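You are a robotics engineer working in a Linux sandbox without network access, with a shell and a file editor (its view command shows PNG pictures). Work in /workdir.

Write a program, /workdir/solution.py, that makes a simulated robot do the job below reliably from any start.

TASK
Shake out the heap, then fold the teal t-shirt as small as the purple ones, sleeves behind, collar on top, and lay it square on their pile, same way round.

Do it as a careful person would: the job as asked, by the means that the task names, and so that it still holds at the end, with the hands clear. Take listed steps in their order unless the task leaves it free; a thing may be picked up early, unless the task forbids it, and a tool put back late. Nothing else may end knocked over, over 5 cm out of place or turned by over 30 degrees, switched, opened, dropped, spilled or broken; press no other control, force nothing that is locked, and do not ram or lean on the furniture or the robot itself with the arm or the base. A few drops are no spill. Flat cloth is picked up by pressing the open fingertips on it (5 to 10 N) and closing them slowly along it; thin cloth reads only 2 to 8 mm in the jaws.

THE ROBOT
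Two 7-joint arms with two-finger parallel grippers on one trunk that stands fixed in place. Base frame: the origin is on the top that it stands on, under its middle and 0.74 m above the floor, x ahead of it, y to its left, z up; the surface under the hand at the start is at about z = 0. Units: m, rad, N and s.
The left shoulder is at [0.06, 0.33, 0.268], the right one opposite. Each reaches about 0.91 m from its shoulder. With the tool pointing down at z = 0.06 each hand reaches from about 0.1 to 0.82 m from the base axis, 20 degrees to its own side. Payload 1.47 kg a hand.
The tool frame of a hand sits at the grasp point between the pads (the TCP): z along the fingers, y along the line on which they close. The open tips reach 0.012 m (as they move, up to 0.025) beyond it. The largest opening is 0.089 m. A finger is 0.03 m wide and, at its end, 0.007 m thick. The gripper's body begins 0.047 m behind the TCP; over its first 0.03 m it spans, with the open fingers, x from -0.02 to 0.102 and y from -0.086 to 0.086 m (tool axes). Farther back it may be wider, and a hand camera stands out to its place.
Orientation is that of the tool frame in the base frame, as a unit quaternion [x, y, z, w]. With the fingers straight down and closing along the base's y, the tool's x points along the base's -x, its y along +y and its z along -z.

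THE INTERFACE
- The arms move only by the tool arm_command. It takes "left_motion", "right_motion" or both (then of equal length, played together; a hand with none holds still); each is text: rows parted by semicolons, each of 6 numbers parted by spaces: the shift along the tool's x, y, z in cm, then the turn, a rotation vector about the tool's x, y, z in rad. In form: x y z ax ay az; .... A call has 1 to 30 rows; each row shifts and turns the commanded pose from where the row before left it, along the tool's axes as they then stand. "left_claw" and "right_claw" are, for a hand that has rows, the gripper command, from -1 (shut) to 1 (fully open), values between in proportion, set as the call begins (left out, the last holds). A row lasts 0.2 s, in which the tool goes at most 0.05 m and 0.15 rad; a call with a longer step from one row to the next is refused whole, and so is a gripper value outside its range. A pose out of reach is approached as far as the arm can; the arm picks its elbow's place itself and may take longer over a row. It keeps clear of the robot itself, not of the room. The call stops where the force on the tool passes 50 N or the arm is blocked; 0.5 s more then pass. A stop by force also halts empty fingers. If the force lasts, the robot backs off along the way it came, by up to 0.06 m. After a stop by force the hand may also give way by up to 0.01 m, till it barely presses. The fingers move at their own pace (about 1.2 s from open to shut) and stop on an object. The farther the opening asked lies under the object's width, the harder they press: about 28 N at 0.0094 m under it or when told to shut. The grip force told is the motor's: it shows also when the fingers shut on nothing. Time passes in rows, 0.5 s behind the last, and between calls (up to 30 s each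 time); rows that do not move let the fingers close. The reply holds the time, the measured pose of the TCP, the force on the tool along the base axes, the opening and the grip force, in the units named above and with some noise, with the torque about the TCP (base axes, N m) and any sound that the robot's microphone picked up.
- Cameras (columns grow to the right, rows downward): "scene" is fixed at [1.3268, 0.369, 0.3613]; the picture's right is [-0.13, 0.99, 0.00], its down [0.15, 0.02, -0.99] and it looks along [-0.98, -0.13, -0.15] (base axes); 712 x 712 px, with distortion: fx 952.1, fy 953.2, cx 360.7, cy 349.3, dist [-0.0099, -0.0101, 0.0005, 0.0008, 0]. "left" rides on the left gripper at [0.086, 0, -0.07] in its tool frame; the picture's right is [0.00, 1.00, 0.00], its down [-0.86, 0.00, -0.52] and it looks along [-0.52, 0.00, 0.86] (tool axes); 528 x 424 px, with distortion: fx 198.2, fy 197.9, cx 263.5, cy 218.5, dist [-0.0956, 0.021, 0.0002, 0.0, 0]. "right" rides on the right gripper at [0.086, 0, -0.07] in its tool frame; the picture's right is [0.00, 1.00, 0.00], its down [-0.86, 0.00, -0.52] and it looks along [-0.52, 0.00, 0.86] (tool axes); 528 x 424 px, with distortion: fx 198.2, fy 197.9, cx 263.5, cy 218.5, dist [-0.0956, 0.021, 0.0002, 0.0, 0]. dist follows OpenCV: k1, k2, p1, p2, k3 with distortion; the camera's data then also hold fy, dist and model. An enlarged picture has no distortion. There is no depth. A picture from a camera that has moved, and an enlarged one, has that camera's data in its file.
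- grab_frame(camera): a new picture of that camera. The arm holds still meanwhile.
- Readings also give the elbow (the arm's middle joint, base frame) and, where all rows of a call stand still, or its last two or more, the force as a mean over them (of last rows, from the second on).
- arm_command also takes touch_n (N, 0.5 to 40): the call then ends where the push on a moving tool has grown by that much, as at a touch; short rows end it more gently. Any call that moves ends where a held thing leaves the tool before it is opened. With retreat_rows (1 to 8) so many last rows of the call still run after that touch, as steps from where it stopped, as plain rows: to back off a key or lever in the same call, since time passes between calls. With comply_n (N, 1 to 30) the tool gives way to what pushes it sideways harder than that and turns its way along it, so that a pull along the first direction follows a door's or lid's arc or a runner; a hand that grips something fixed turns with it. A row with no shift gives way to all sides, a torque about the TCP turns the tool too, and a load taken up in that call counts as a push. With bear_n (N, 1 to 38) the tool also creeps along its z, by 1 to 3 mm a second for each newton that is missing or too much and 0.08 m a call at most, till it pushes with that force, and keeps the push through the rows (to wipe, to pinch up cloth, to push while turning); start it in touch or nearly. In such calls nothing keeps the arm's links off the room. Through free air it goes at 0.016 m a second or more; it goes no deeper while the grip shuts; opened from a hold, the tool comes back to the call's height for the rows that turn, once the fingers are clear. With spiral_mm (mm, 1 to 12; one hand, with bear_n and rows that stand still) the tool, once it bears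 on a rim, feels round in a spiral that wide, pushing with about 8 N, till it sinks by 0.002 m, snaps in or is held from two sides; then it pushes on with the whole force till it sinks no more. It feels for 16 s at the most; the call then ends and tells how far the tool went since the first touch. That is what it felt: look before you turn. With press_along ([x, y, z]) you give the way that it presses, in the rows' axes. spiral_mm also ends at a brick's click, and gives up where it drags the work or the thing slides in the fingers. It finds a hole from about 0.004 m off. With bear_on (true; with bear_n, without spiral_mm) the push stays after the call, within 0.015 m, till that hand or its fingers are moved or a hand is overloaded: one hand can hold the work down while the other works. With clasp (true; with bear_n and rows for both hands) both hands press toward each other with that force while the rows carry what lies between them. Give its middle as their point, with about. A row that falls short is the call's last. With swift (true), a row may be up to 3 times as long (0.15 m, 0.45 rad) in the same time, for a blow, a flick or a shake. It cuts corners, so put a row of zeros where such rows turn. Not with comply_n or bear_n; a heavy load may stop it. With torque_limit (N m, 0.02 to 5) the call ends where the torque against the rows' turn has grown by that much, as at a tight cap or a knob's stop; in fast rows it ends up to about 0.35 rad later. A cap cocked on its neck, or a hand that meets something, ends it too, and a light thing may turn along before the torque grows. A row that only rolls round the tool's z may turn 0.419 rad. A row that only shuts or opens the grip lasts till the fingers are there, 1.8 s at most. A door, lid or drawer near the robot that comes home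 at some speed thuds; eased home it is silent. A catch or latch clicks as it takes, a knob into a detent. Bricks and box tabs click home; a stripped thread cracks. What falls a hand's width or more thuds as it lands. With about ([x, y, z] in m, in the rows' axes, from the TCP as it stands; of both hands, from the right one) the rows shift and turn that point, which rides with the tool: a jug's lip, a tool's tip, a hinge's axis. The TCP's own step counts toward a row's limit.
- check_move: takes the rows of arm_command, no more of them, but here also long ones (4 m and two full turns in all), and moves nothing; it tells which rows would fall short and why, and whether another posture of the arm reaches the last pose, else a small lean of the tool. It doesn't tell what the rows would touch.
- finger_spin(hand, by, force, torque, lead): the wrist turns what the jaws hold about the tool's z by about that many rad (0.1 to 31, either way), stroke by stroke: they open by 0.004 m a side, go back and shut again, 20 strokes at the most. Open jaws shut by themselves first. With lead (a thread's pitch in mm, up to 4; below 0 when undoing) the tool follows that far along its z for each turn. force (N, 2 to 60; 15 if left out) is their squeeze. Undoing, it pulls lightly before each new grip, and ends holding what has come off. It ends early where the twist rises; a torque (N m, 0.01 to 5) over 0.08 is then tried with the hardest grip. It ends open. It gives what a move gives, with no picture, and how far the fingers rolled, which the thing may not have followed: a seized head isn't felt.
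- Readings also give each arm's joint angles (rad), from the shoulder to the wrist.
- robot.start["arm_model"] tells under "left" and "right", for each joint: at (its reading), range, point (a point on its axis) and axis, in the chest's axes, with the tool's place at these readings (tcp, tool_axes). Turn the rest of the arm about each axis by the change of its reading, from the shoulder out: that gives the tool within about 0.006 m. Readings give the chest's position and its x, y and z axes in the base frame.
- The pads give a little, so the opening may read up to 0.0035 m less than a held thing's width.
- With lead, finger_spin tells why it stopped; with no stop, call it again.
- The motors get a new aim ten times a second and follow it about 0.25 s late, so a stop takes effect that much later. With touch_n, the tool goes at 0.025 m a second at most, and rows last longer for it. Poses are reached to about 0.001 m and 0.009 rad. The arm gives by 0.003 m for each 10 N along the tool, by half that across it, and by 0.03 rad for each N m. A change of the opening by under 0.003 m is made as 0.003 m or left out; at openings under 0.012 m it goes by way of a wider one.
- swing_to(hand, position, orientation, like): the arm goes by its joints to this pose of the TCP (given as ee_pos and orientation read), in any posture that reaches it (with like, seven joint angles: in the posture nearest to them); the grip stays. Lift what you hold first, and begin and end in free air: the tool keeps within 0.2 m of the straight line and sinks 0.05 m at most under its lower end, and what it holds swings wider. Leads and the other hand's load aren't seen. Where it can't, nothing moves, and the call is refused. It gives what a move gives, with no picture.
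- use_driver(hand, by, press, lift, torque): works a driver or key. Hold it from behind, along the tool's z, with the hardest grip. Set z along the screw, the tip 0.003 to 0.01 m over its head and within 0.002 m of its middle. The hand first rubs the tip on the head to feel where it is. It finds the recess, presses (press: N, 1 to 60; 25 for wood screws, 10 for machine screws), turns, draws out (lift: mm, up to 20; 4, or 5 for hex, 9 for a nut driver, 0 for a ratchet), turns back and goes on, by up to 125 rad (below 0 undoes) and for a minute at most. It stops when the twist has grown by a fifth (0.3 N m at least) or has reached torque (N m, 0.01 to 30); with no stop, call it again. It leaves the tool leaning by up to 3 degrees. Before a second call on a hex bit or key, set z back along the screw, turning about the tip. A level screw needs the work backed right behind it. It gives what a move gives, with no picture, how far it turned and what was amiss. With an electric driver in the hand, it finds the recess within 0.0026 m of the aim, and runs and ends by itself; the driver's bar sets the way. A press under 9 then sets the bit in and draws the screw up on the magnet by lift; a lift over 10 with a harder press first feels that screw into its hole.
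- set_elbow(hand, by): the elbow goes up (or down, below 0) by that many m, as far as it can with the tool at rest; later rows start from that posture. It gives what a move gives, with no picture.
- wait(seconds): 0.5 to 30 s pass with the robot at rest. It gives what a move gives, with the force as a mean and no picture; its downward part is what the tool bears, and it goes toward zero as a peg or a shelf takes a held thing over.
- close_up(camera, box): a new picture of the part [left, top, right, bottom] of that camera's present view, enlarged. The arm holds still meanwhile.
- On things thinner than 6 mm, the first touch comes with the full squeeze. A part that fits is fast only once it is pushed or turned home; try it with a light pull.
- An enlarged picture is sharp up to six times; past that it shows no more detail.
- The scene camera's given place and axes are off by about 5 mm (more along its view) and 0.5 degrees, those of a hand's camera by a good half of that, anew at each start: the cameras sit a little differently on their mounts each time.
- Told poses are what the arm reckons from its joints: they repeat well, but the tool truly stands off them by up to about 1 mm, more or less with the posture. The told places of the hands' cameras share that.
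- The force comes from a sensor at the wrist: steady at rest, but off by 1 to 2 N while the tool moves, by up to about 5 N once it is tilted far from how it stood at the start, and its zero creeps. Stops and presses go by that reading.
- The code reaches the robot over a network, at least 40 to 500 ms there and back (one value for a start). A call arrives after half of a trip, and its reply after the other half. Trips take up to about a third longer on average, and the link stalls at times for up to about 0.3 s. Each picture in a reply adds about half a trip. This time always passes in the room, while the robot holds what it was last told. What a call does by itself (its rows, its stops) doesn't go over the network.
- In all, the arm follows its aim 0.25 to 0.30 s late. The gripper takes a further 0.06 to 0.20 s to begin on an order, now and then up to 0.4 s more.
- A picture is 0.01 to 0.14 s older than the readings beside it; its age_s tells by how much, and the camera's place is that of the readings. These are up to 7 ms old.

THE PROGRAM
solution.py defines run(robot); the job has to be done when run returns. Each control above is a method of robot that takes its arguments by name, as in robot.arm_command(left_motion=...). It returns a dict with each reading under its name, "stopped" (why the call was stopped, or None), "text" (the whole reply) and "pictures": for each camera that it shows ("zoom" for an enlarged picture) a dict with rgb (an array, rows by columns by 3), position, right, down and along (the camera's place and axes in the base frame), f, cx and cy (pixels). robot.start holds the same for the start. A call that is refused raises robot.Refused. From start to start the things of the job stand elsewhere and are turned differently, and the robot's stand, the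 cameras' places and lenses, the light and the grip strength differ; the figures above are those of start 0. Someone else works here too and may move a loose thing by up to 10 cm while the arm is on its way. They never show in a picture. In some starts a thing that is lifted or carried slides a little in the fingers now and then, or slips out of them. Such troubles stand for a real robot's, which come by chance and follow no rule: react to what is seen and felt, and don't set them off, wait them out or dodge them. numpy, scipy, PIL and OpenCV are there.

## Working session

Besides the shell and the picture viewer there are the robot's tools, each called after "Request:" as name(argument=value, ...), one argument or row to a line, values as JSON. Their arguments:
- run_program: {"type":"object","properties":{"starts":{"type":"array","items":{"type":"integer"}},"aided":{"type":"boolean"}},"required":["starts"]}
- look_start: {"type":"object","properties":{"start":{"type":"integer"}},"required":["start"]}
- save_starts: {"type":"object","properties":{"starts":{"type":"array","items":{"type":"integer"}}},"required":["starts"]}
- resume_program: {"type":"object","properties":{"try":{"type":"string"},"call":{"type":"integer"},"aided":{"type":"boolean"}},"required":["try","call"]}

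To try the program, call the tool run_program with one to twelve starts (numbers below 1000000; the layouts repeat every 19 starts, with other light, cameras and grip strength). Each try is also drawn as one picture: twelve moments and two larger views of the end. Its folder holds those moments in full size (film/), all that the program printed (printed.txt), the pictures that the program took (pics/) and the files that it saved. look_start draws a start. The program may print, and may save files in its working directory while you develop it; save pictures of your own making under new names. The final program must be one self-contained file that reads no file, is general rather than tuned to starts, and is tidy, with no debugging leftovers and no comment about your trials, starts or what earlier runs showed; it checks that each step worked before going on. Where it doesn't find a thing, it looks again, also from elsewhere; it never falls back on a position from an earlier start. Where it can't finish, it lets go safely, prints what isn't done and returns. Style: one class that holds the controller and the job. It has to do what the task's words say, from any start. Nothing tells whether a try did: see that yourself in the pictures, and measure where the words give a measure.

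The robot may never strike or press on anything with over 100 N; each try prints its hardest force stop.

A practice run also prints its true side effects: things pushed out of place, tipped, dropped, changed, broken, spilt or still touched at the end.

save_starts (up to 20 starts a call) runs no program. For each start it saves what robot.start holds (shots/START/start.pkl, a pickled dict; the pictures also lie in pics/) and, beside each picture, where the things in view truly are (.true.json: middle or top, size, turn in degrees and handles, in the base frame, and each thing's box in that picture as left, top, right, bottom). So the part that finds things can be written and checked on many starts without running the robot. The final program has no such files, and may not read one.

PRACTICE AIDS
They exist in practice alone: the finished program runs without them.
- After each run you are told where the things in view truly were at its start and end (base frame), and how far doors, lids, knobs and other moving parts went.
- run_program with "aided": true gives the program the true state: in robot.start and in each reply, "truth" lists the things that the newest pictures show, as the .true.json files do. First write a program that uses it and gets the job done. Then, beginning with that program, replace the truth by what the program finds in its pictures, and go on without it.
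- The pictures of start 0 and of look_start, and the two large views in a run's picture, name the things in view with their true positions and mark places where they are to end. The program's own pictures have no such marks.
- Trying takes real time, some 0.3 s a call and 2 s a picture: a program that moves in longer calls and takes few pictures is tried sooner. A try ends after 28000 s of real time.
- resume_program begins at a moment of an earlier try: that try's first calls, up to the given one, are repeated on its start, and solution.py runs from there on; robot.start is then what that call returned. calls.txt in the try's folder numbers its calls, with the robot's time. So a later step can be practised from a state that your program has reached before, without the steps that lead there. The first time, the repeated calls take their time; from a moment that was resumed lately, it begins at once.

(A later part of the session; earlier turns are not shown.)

View /workdir/tmp/m_scene.jpg

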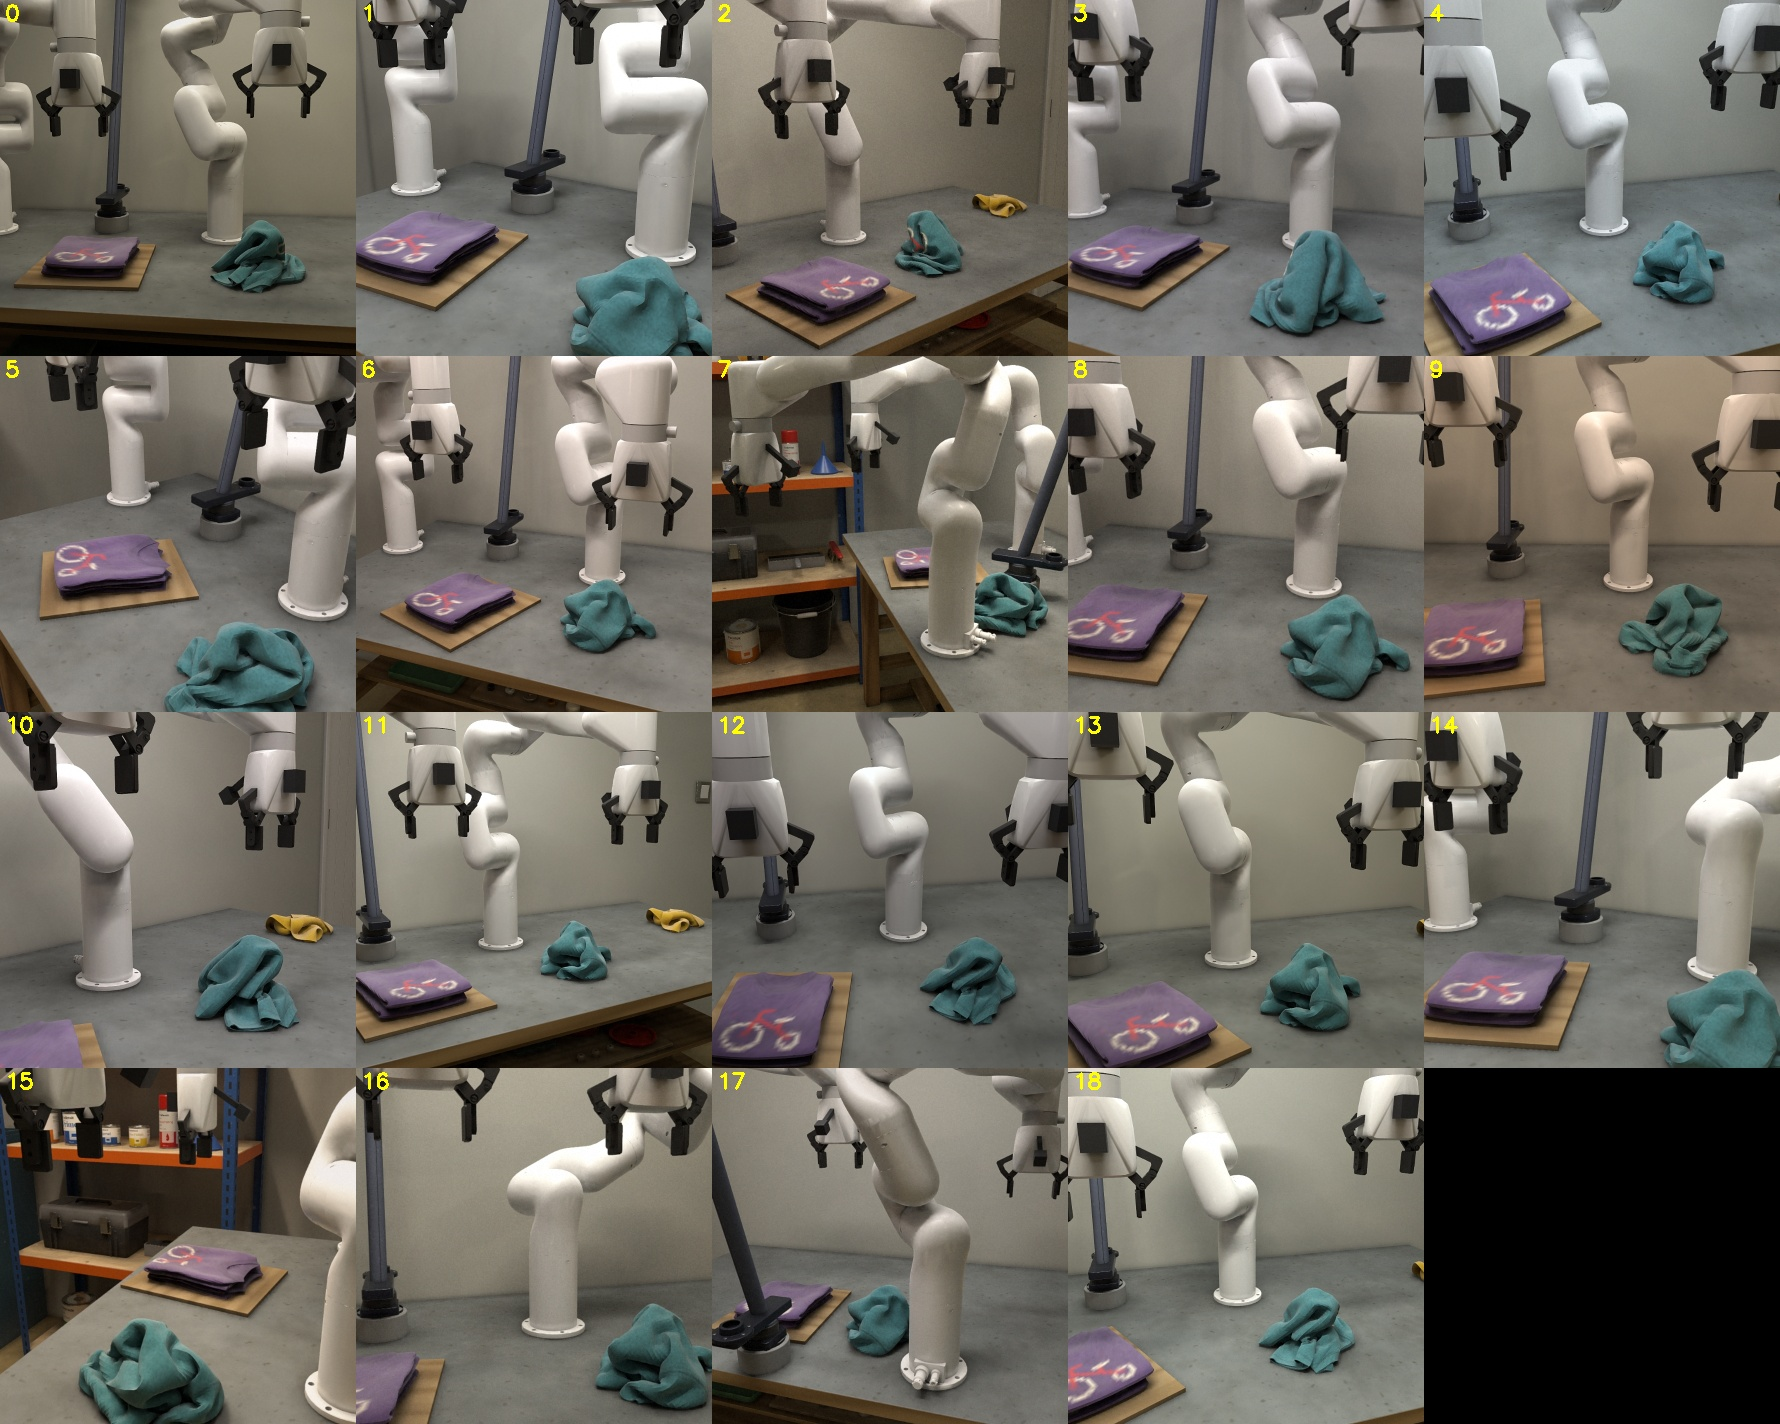

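View /workdir/tmp/m_left.jpg

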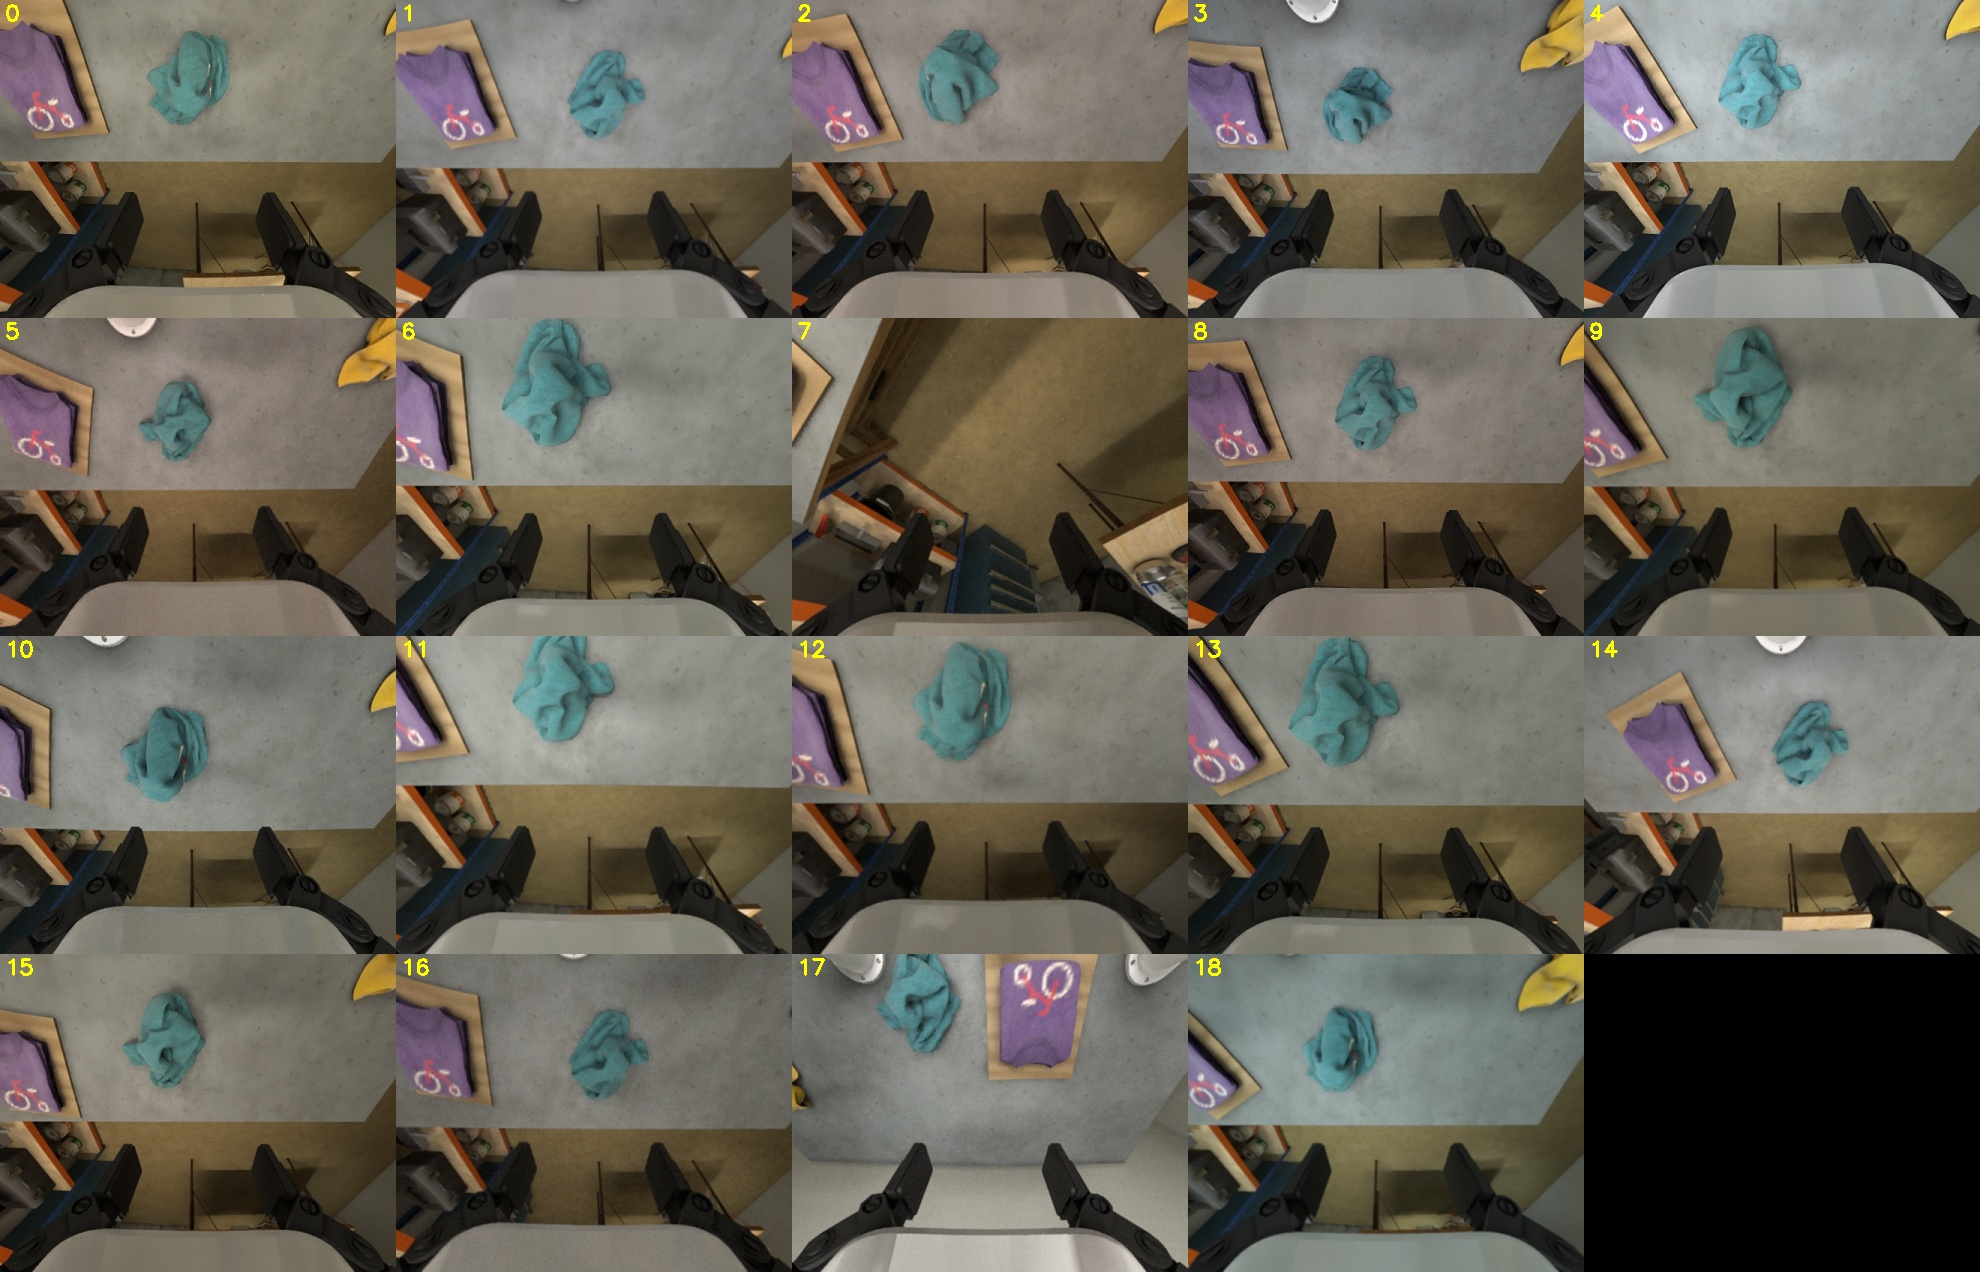

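View /workdir/tmp/m_right.jpg

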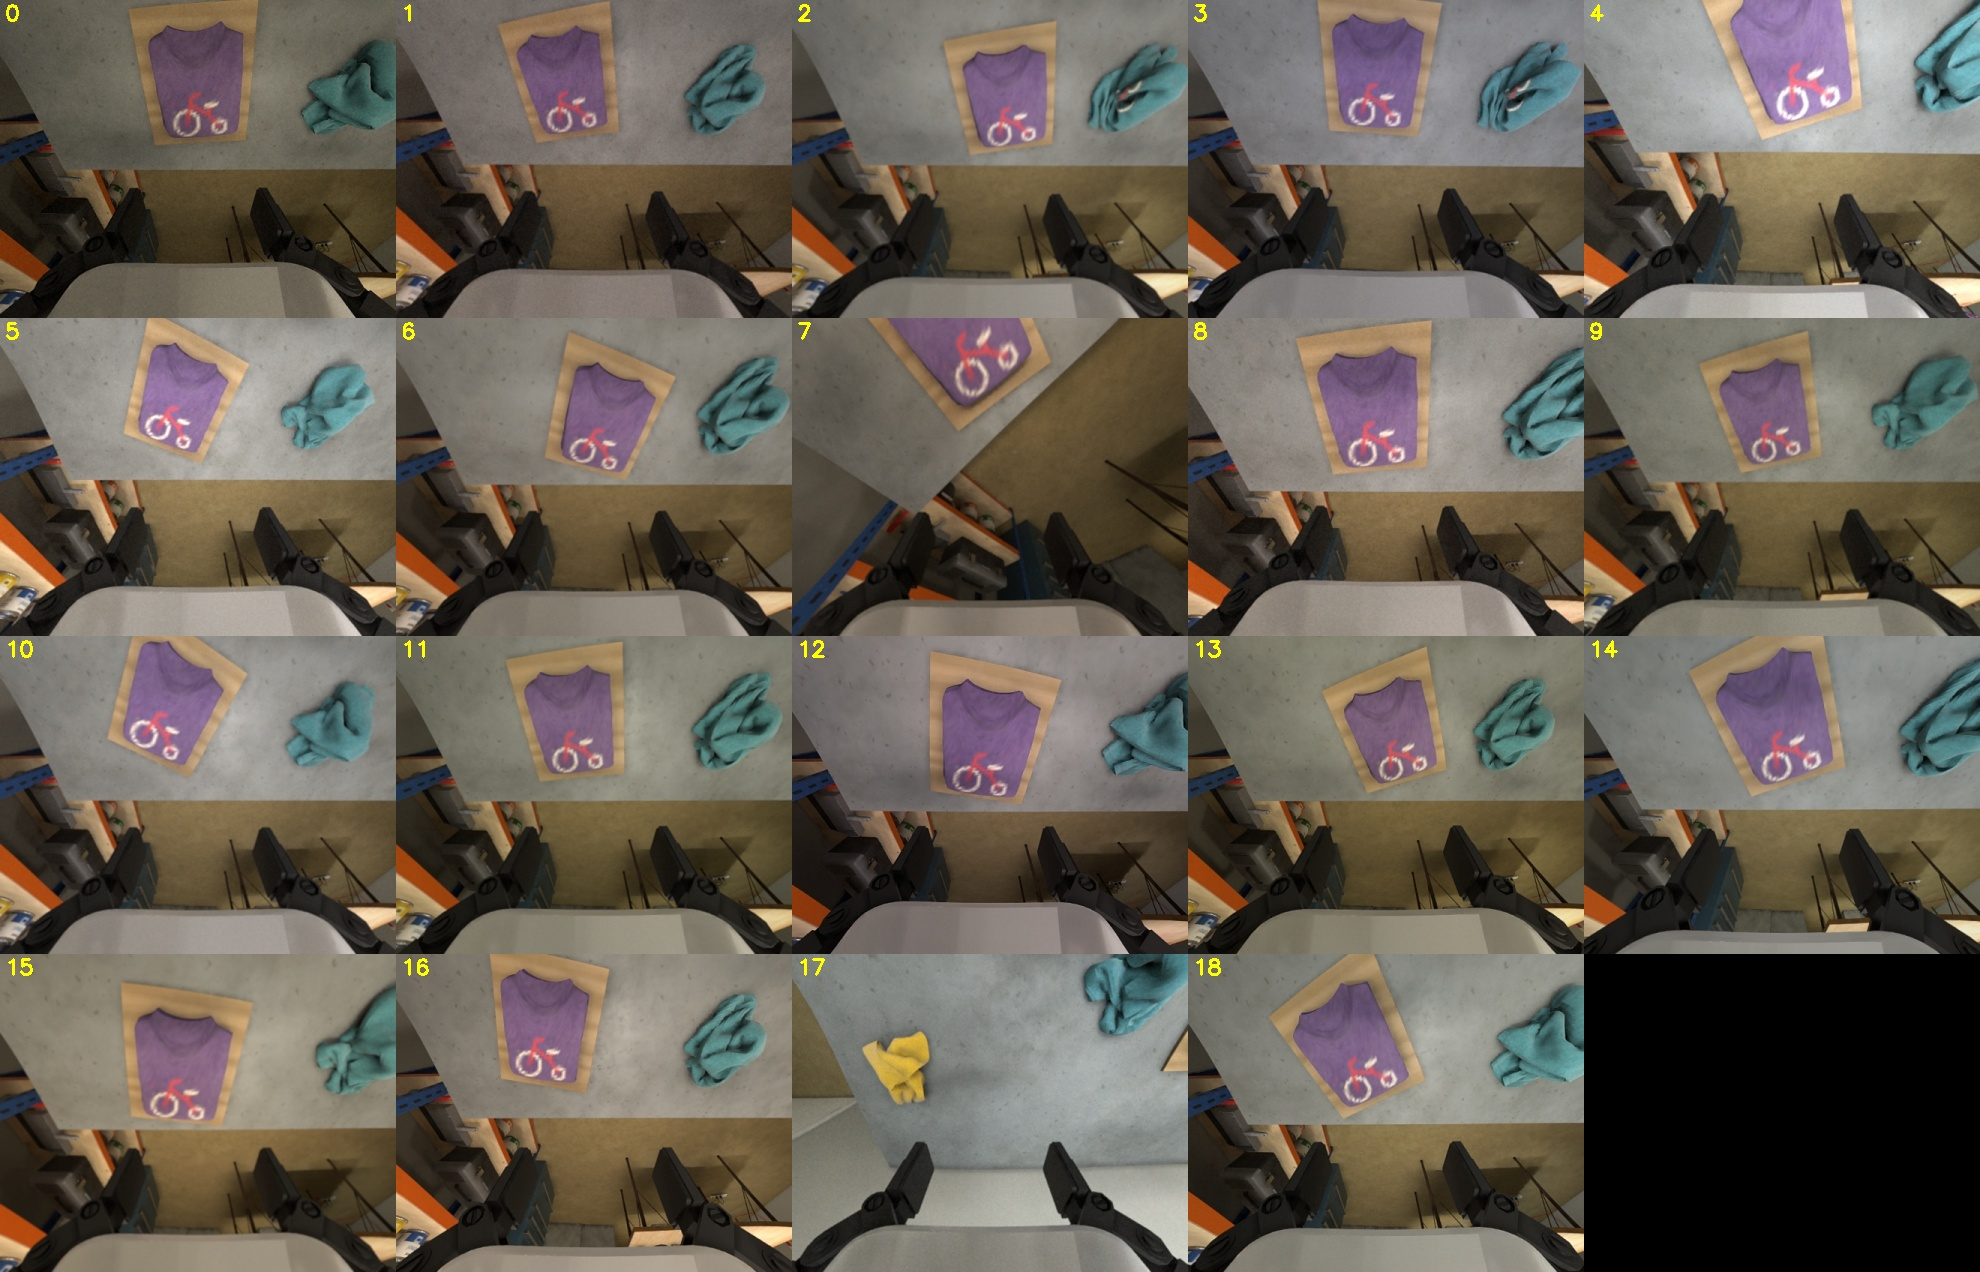

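```bash
mkdir -p /workdir/dev && cd /workdir/dev && cat > lib0.py <<'EOF'
import time, pickle, json
import numpy as np
import cv2
from scipy.spatial.transform import Rotation as Rot, Slerp

np.set_printoptions(precision=3, suppress=True, linewidth=160)
DOWN = np.diag([-1.0, 1.0, -1.0])
HANDS = ("left", "right")

def rz(a): return Rot.from_rotvec([0, 0, a]).as_matrix()
def ry(a): return Rot.from_rotvec([0, a, 0]).as_matrix()
def rx(a): return Rot.from_rotvec([a, 0, 0]).as_matrix()
def ori(yaw=0.0, pitch=0.0, roll=0.0):
    """degrees; yaw 0: camera on the robot's side; pitch>0: fingers point forward (along yaw)"""
    return rz(np.radians(yaw)) @ rx(np.radians(roll)) @ ry(-np.radians(pitch)) @ DOWN

class Bot:
    def __init__(s, robot):
        s.r = robot; s.last = robot.start; s.n = 0; s.t0 = time.time()
    def pose(s, h):
        return np.array(s.last[h + "_ee_pos"], float), Rot.from_quat(s.last[h + "_orientation"]).as_matrix()
    def call(s, name, **k):
        t = time.time()
        r = getattr(s.r, name)(**k); s.n += 1
        if "left_ee_pos" in r: s.last = r
        if r.get("stopped"): print("  STOP", name, r["stopped"])
        s.dt = time.time() - t
        return r
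    def rows(s, h, poses):
        p, R = s.pose(h); out = []
        for q, Q in poses:
            d = R.T @ (np.asarray(q) - p) * 100; w = Rot.from_matrix(R.T @ Q).as_rotvec()
            out.append("%.3f %.3f %.3f %.5f %.5f %.5f" % (*d, *w)); p, R = np.asarray(q, float), Q
        return ";".join(out)
    def play(s, paths, claw=None, **k):
        n = len(next(iter(paths.values()))); r = None
        for i in range(0, n, 30):
            a = {h + "_motion": s.rows(h, P[i:i + 30]) for h, P in paths.items()}
            for h, c in (claw or {}).items(): a[h + "_claw"] = c
            r = s.call("arm_command", **a, **k)
            if r["stopped"]: break
        return r
    def path(s, ways, step=0.045, turn=0.135):
        """ways: {hand: [(p,R),...]} with equal counts"""
        cur = {h: s.pose(h) for h in ways}; out = {h: [] for h in ways}
        for i in range(len(next(iter(ways.values())))):
            n = 1; tg = {}
            for h in ways:
                q, Q = ways[h][i]
                q = cur[h][0] if q is None else np.asarray(q, float); Q = cur[h][1] if Q is None else Q
                tg[h] = (q, Q)
                n = max(n, int(np.ceil(np.linalg.norm(q - cur[h][0]) / step)), int(np.ceil(Rot.from_matrix(cur[h][1].T @ Q).magnitude() / turn)))
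            for h in ways:
                p, R = cur[h]; q, Q = tg[h]; w = Rot.from_matrix(R.T @ Q).as_rotvec()
                out[h] += [(p + (q - p) * j / n, R @ Rot.from_rotvec(w * j / n).as_matrix()) for j in range(1, n + 1)]
                cur[h] = tg[h]
        return out
    def go(s, left=None, right=None, step=0.045, turn=0.135, claw=None, **k):
        ways = {h: (w if isinstance(w, list) else [w]) for h, w in (("left", left), ("right", right)) if w is not None}
        r = s.play(s.path(ways, step, turn), claw, **k)
        s.show(list(ways), ways)
        return r
    def show(s, hs=HANDS, ways=None):
        for h in hs:
            e = ""
            if ways and ways[h][-1][0] is not None:
                d = np.linalg.norm(s.pose(h)[0] - ways[h][-1][0])
                if d > 0.004: e = " SHORT %.3f" % d
            print("#%d t=%.1f rt=%.1f/%.0f %s p=%s F=%s w=%.4f q=%s%s" % (s.n, s.last["time"], getattr(s, "dt", 0), time.time() - s.t0, h[0], s.pose(h)[0], np.array(s.last[h + "_contact_force"]), s.last[h + "_width"], np.round(s.last[h + "_joint angles"], 2), e))
    def grip(s, claw, n=1, **k):
        a = {}
        for h, c in claw.items():
            a[h + "_motion"] = ";".join(["0 0 0 0 0 0"] * n); a[h + "_claw"] = c
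        r = s.call("arm_command", **a, **k); s.show(list(claw)); return r
    def pic(s, cam, name=None):
        r = s.call("grab_frame", camera=cam); p = r["pictures"][cam]
        if name: s.save(p, name, r)
        return p
    def zoom(s, cam, box, name=None):
        r = s.call("close_up", camera=cam, box=[int(b) for b in box]); p = r["pictures"]["zoom"]
        if name: s.save(p, name, r)
        return p
    def save(s, p, name, r):
        pickle.dump(dict(pic=p, truth=r.get("truth"), read={k: v for k, v in s.last.items() if k not in ("pictures", "text")}), open("v_%s.pkl" % name, "wb"))
        print("#%d pic %s rt=%.1f" % (s.n, name, s.dt), p["rgb"].shape)
    def truth(s):
        for o in s.last.get("truth") or []:
            if "teal" in o["name"]: print("   TRUTH", {k: v for k, v in o.items() if k not in ("name", "box")})
EOF
cat > e1.py <<'EOF'
def run(robot):
    b = Bot(robot)
    print(type(robot.start.get("truth")), robot.start.get("truth"))
    r = b.go(left=([0.25, 0.45, 0.55], ori(0, -25)), right=([0.25, -0.3, 0.55], ori(0, -25)))
    print(r["text"]); print(list(r["pictures"]), list(r))
    b.pic("left", "a"); b.pic("right", "b")
    b.zoom("left", [0, 0, 264, 212], "z")
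    b.go(left=[([0.33, 0.416, 0.2], ori()), ([0.33, 0.416, 0.07], ori())])
    b.grip({"left": -1})
    b.go(left=([0.36, 0.40, 0.62], ori()))
    b.truth()
    b.pic("scene", "c")
    b.go(right=([0.36, -0.05, 0.4], ori(90, 50)))
    b.pic("right", "d")
    b.truth()
    r = b.call("wait", seconds=2); print(b.dt, r["text"])
EOF
cat > mk.sh <<'EOF'
#!/bin/bash
cd /workdir/dev && cat lib0.py "$@" > ../solution.py && python3 -m py_compile ../solution.py && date
EOF
chmod +x mk.sh && ./mk.sh e1.py
```

```text
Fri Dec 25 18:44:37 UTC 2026
```

Request:
run_program(
  starts=[0],
  aided=true,
)

```text
start 0: the program ran to its end; ended at 19 s after 11 calls; force stops 0; side effects: paint tee is still touched; picture: runs/002_start0/film.png
truly, at the start (base frame, m): teal painting t-shirt middle [0.326, 0.416, 0.032], its own corners (two of the hem, then the upper outer ends) [[0.259, 0.417, 0.002], [0.313, 0.42, 0.001], [0.369, 0.322, 0.001], [0.268, 0.497, 0.001]], the middle of its top edge [0.421, 0.394, 0.002], 21% lying open; folded purple t-shirt middle [0.32, 0.047, 0.04], turned 95.0 degrees; folded purple t-shirt middle [0.308, 0.04, 0.019], turned 92.0 degrees; t-shirt board middle [0.315, 0.042, 0.005], turned 93.0 degrees
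truly, at the end (base frame, m): teal painting t-shirt middle [0.353, 0.404, 0.542], its own corners (two of the hem, then the upper outer ends) [[0.304, 0.384, 0.478], [0.333, 0.423, 0.523], [0.395, 0.354, 0.447], [0.279, 0.431, 0.405]], the middle of its top edge [0.413, 0.426, 0.453], 13% lying open; folded purple t-shirt middle [0.32, 0.047, 0.04], turned 95.0 degrees; folded purple t-shirt middle [0.308, 0.04, 0.019], turned 92.0 degrees; t-shirt board middle [0.315, 0.042, 0.005], turned 93.0 degrees
e', 'left_width', 'left_finger_force', 'left_joint angles', 'left_elbow', 'right_ee_pos', 'right_orientation', 'right_contact_force', 'right_wrist_torque', 'right_width', 'right_finger_force', 'right_joint angles', 'right_elbow', "left joints allow a turn about the tool's z of", "right joints allow a turn about the tool's z of", 'chest position', 'chest axes', 'truth', 'pictures']
#2 pic a rt=1.3 (424, 528, 3)
#3 pic b rt=0.8 (424, 528, 3)
#4 pic z rt=0.6 (425, 528, 3)
#5 t=6.4 rt=4.5/9 l p=[0.327 0.414 0.07 ] F=[-0.1  0.   0.2] w=0.0888 q=[-0.94 -0.42  0.74  2.88  0.47  0.65  2.5 ]
#6 t=9.4 rt=15.4/24 l p=[0.327 0.414 0.07 ] F=[ 0.  -0.3  0.5] w=0.0087 q=[-0.94 -0.42  0.74  2.88  0.47  0.65  2.5 ]
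#7 t=12.6 rt=19.9/44 l p=[0.36 0.4  0.62] F=[ 0.1 -0.2 -0.7] w=0.0084 q=[-0.9   0.05  0.75  0.68 -0.06  2.42  2.95]
   TRUTH {'centre': [0.352, 0.405, 0.543], 'corners': [[0.422, 0.436, 0.459], [0.309, 0.475, 0.43], [0.253, 0.384, 0.487], [0.425, 0.355, 0.525]], 'top_z': 0.665, 'own_corners': [[0.302, 0.384, 0.479], [0.332, 0.423, 0.523], [0.395, 0.361, 0.444], [0.279, 0.432, 0.405]], 'lies_open': 0.13, 'neck': [0.409, 0.431, 0.454]}
#8 pic c rt=2.6 (712, 712, 3)
#9 t=16.4 rt=18.7/66 r p=[ 0.359 -0.049  0.4  ] F=[ 0.   0.5 -1. ] w=0.0888 q=[ 2.58 -1.96 -0.58  2.28 -1.29  1.68 -3.06]
#10 pic d rt=1.9 (424, 528, 3)
   TRUTH {'centre': [0.353, 0.404, 0.543], 'corners': [[0.425, 0.433, 0.459], [0.311, 0.473, 0.429], [0.253, 0.387, 0.481], [0.427, 0.354, 0.528]], 'top_z': 0.665, 'own_corners': [[0.305, 0.383, 0.477], [0.333, 0.423, 0.523], [0.394, 0.353, 0.448], [0.279, 0.43, 0.405]], 'lies_open': 0.13, 'neck': [0.414, 0.426, 0.453]}
12.747688055038452 time: 19.1
left_ee_pos: [0.3605, 0.4005, 0.6195]
left_orientation: [0.0, 1.0, -0.001, -0.001]
left_contact_force: [0.3, -0.1, -0.5]
left_mean force: [0.25, -0.03, -0.45]
left_wrist_torque: [0.03, 0.03, 0.0]
left_width: 0.0084
left_finger_force: 27.7
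left_joint angles: [-0.901, 0.054, 0.752, 0.684, -0.054, 2.421, 2.951]
left_elbow: [0.1218, 0.35, 0.5591]
right_ee_pos: [0.3601, -0.0495, 0.4007]
right_orientation: [-0.638, 0.642, 0.301, 0.299]
right_contact_force: [-0.3, -0.1, -0.1]
right_mean force: [-0.22, -0.02, -0.11]
right_wrist_torque: [0.02, -0.02, -0.03]
right_width: 0.0888
right_finger_force: 0.0
right_joint angles: [2.576, -1.957, -0.581, 2.272, -1.285, 1.686, -3.056]
right_elbow: [0.3191, -0.4601, 0.1988]
chest position: [-0.0001, -0.0001, 0.2678]
chest axes: [[1.0, 0.0, 0.0], [0.0, 1.0, 0.0], [0.0, 0.0, 1.0]]
```

```bash
cd /workdir && ls -R runs/002_start0 | head -60; cat runs/002_start0/printed.txt | head -40; cat runs/002_start0/calls.txt | cut -c1-200
```

```text
runs/002_start0:
calls.txt
film
film.png
pics
printed.txt
solution.py
v_a.pkl
v_b.pkl
v_c.pkl
v_d.pkl
v_z.pkl

runs/002_start0/film:
00_0s.png
01_0s.png
02_6s.png
03_6s.png
04_13s.png
05_13s.png
06_13s.png
07_13s.png
08_19s.png
09_19s.png
10_19s.png
11_19s.png

runs/002_start0/pics:
000_left.json
000_left.png
000_right.json
000_right.png
000_scene.json
000_scene.png
002_left.json
002_left.png
003_right.json
003_right.png
004_zoom.json
004_zoom.png
010_scene.json
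010_scene.png
012_right.json
012_right.png
<class 'list'> [{'name': 'teal painting t-shirt', 'centre': [0.326, 0.416, 0.032], 'corners': [[0.431, 0.378, 0.002], [0.315, 0.511, 0.009], [0.221, 0.42, 0.009], [0.314, 0.309, 0.006]], 'top_z': 0.12, 'own_corners': [[0.259, 0.417, 0.002], [0.313, 0.42, 0.001], [0.369, 0.322, 0.001], [0.268, 0.497, 0.001]], 'lies_open': 0.21, 'neck': [0.421, 0.394, 0.002]}, {'name': 'folded purple t-shirt', 'centre': [0.32, 0.047, 0.04], 'size': [0.189, 0.229, 0.021], 'yaw': 95.0, 'tilt': 0, 'foot_top_z': [0.03, 0.051]}, {'name': 'folded purple t-shirt', 'centre': [0.308, 0.04, 0.019], 'size': [0.189, 0.229, 0.021], 'yaw': 92.0, 'tilt': 0, 'foot_top_z': [0.007, 0.031]}, {'name': 't-shirt board', 'centre': [0.315, 0.042, 0.005], 'size': [0.25, 0.29, 0.009], 'yaw': 93.0, 'tilt': 0, 'foot_top_z': [0.0, 0.009]}]
#1 t=2.7 rt=1.8/2 l p=[0.25  0.451 0.55 ] F=[0.2 0.5 0.4] w=0.0888 q=[-1.08 -0.27  0.52  1.29 -0.16  2.44  2.43]
#1 t=2.7 rt=1.8/2 r p=[ 0.249 -0.3    0.55 ] F=[-0.2 -0.3 -0.4] w=0.0888 q=[ 0.58 -0.31 -0.33  1.32  0.04  2.53 -2.83]
time: 2.7
left_ee_pos: [0.2496, 0.4508, 0.5502]
left_orientation: [0.0, 0.977, 0.001, -0.213]
left_contact_force: [0.2, 0.5, 0.4]
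left_wrist_torque: [-0.06, 0.02, 0.0]
left_width: 0.0888
left_finger_force: 0.0
left_joint angles: [-1.077, -0.274, 0.517, 1.288, -0.164, 2.445, 2.433]
left_elbow: [0.066, 0.287, 0.5621]
right_ee_pos: [0.2487, -0.3004, 0.5497]
right_orientation: [0.001, 0.977, 0.002, -0.214]
right_contact_force: [-0.2, -0.3, -0.4]
right_wrist_torque: [0.03, 0.01, -0.03]
right_width: 0.0888
right_finger_force: 0.1
right_joint angles: [0.576, -0.307, -0.33, 1.319, 0.038, 2.527, -2.833]
right_elbow: [0.035, -0.3668, 0.562]
left joints allow a turn about the tool's z of: [5.76, -2.269]
right joints allow a turn about the tool's z of: [6.283, -2.269]
chest position: [-0.0001, -0.0001, 0.2678]
chest axes: [[1.0, 0.0, 0.0], [0.0, 1.0, 0.0], [0.0, 0.0, 1.0]]
[] ['stopped', 'text', 'time', 'left_ee_pos', 'left_orientation', 'left_contact_force', 'left_wrist_torque', 'left_width', 'left_finger_force', 'left_joint angles', 'left_elbow', 'right_ee_pos', 'right_orientation', 'right_contact_force', 'right_wrist_torque', 'right_width', 'right_finger_force', 'right_joint angles', 'right_elbow', "left joints allow a turn about the tool's z of", "right joints allow a turn about the tool's z of", 'chest position', 'chest axes', 'truth', 'pictures']
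#2 pic a rt=1.3 (424, 528, 3)
#3 pic b rt=0.8 (424, 528, 3)
#4 pic z rt=0.6 (425, 528, 3)
#5 t=6.4 rt=4.5/9 l p=[0.327 0.414 0.07 ] F=[-0.1  0.   0.2] w=0.0888 q=[-0.94 -0.42  0.74  2.88  0.47  0.65  2.5 ]
#6 t=9.4 rt=15.4/24 l p=[0.327 0.414 0.07 ] F=[ 0.  -0.3  0.5] w=0.0087 q=[-0.94 -0.42  0.74  2.88  0.47  0.65  2.5 ]
#7 t=12.6 rt=19.9/44 l p=[0.36 0.4  0.62] F=[ 0.1 -0.2 -0.7] w=0.0084 q=[-0.9   0.05  0.75  0.68 -0.06  2.42  2.95]
   TRUTH {'centre': [0.352, 0.405, 0.543], 'corners': [[0.422, 0.436, 0.459], [0.309, 0.475, 0.43], [0.253, 0.384, 0.487], [0.425, 0.355, 0.525]], 'top_z': 0.665, 'own_corners': [[0.302, 0.384, 0.479], [0.332, 0.423, 0.523], [0.395, 0.361, 0.444], [0.279, 0.432, 0.405]], 'lies_open': 0.13, 'neck': [0.409, 0.431, 0.454]}
#8 pic c rt=2.6 (712, 712, 3)
#9 t=16.4 rt=18.7/66 r p=[ 0.359 -0.049  0.4  ] F=[ 0.   0.5 -1. ] w=0.0888 q=[ 2.58 -1.96 -0.58  2.28 -1.29  1.68 -3.06]
#10 pic d rt=1.9 (424, 528, 3)
   TRUTH {'centre': [0.353, 0.404, 0.543], 'corners': [[0.425, 0.433, 0.459], [0.311, 0.473, 0.429], [0.253, 0.387, 0.481], [0.427, 0.354, 0.528]], 'top_z': 0.665, 'own_corners': [[0.305, 0.383, 0.477], [0.333, 0.423, 0.523], [0.394, 0.353, 0.448], [0.279, 0.43, 0.405]], 'lies_open': 0.13, 'neck': [0.414, 0.426, 0.453]}
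12.747688055038452 time: 19.1
left_ee_pos: [0.3605, 0.4005, 0.6195]
left_orientation: [0.0, 1.0, -0.001, -0.001]
left_contact_force: [0.3, -0.1, -0.5]
1 2.7 s arm_command
2 2.8 s grab_frame
3 2.9 s grab_frame
4 3.0 s close_up
5 6.4 s arm_command
6 9.4 s arm_command
7 12.6 s arm_command
8 12.7 s grab_frame
9 16.4 s arm_command
10 16.5 s grab_frame
11 19.1 s wait
```

View /workdir/runs/002_start0/film.png

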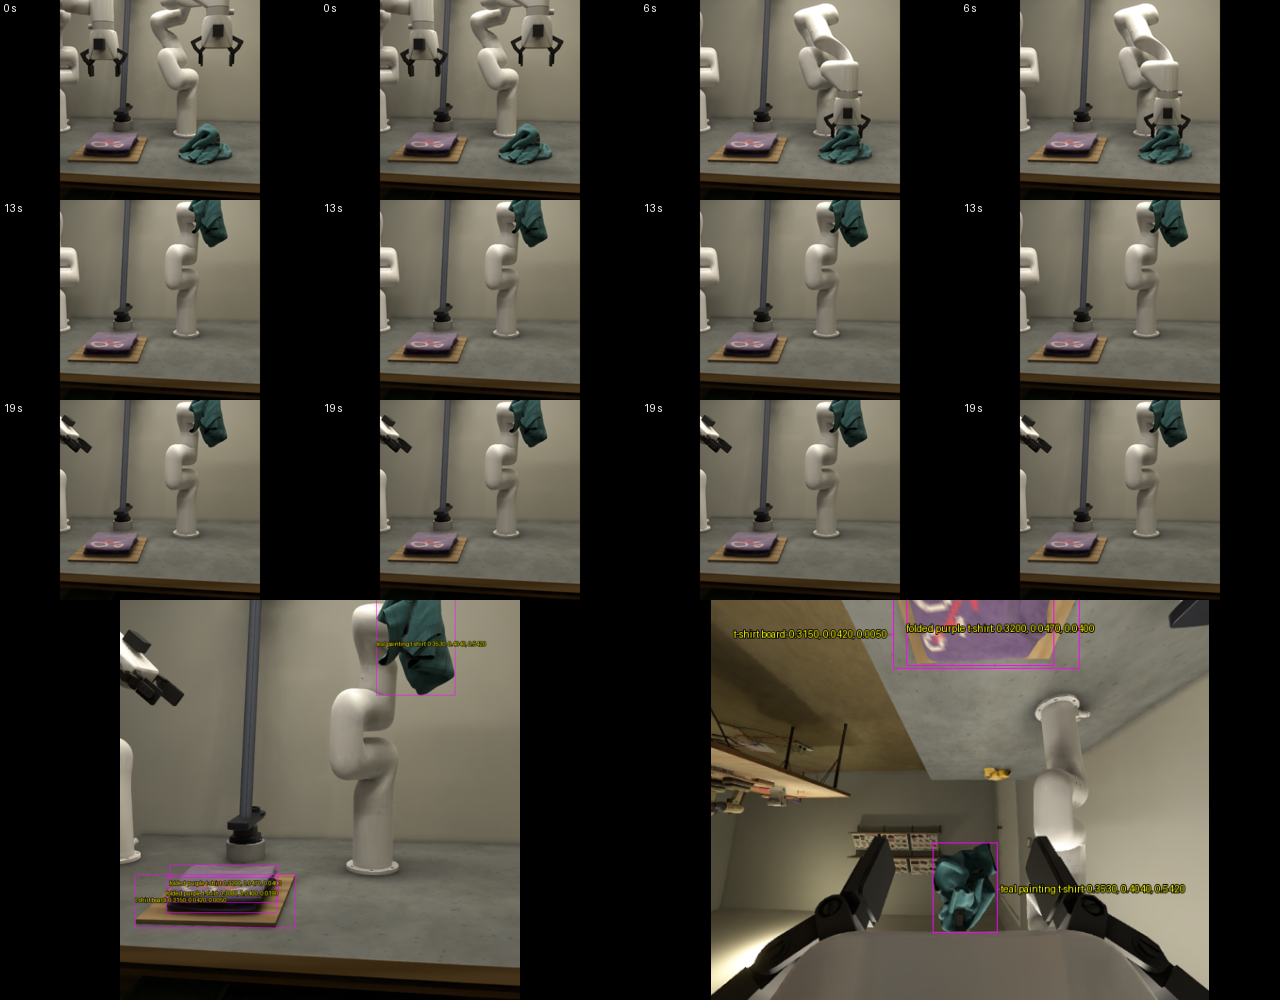

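```bash
cd /workdir && which gcc g++ cc clang tcc as ld rustc go make; python3 -c "
import pkgutil; print([m.name for m in pkgutil.iter_modules() if 'site-packages' in str(m.module_finder)])"; lscpu | grep -E "Model name|Flags" | cut -c1-900
python3 -c "
import cv2, numpy as np
a=[cv2.imread('runs/002_start0/pics/'+n) for n in ('002_left.png','003_right.png','004_zoom.png','012_right.png')]
a=[x[:424] for x in a]
cv2.imwrite('tmp/a.png',np.vstack([np.hstack(a[:2]),np.hstack(a[2:])]))
"; cat runs/002_start0/pics/004_zoom.json
```

```text
['OpenGL', 'PIL', 'absl', 'etils', 'fsspec', 'glfw', 'importlib_resources', 'mujoco', 'numpy', 'scipy', 'typing_extensions', 'zipp']
{"position": [0.2006, 0.451, 0.6496], "right": [0.0003, 1.0, 0.0008], "down": [0.9938, -0.0004, 0.1109], "along": [0.1109, 0.0007, -0.9938], "f": 352.5, "cx": 526.2, "cy": 436.5, "age_s": 0.051}which: no gcc in (/usr/local/sbin:/usr/local/bin:/usr/sbin:/usr/bin:/sbin:/bin)
which: no g++ in (/usr/local/sbin:/usr/local/bin:/usr/sbin:/usr/bin:/sbin:/bin)
which: no cc in (/usr/local/sbin:/usr/local/bin:/usr/sbin:/usr/bin:/sbin:/bin)
which: no clang in (/usr/local/sbin:/usr/local/bin:/usr/sbin:/usr/bin:/sbin:/bin)
which: no tcc in (/usr/local/sbin:/usr/local/bin:/usr/sbin:/usr/bin:/sbin:/bin)
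which: no as in (/usr/local/sbin:/usr/local/bin:/usr/sbin:/usr/bin:/sbin:/bin)
which: no ld in (/usr/local/sbin:/usr/local/bin:/usr/sbin:/usr/bin:/sbin:/bin)
which: no rustc in (/usr/local/sbin:/usr/local/bin:/usr/sbin:/usr/bin:/sbin:/bin)
which: no go in (/usr/local/sbin:/usr/local/bin:/usr/sbin:/usr/bin:/sbin:/bin)
which: no make in (/usr/local/sbin:/usr/local/bin:/usr/sbin:/usr/bin:/sbin:/bin)
bash: lscpu: command not found
```

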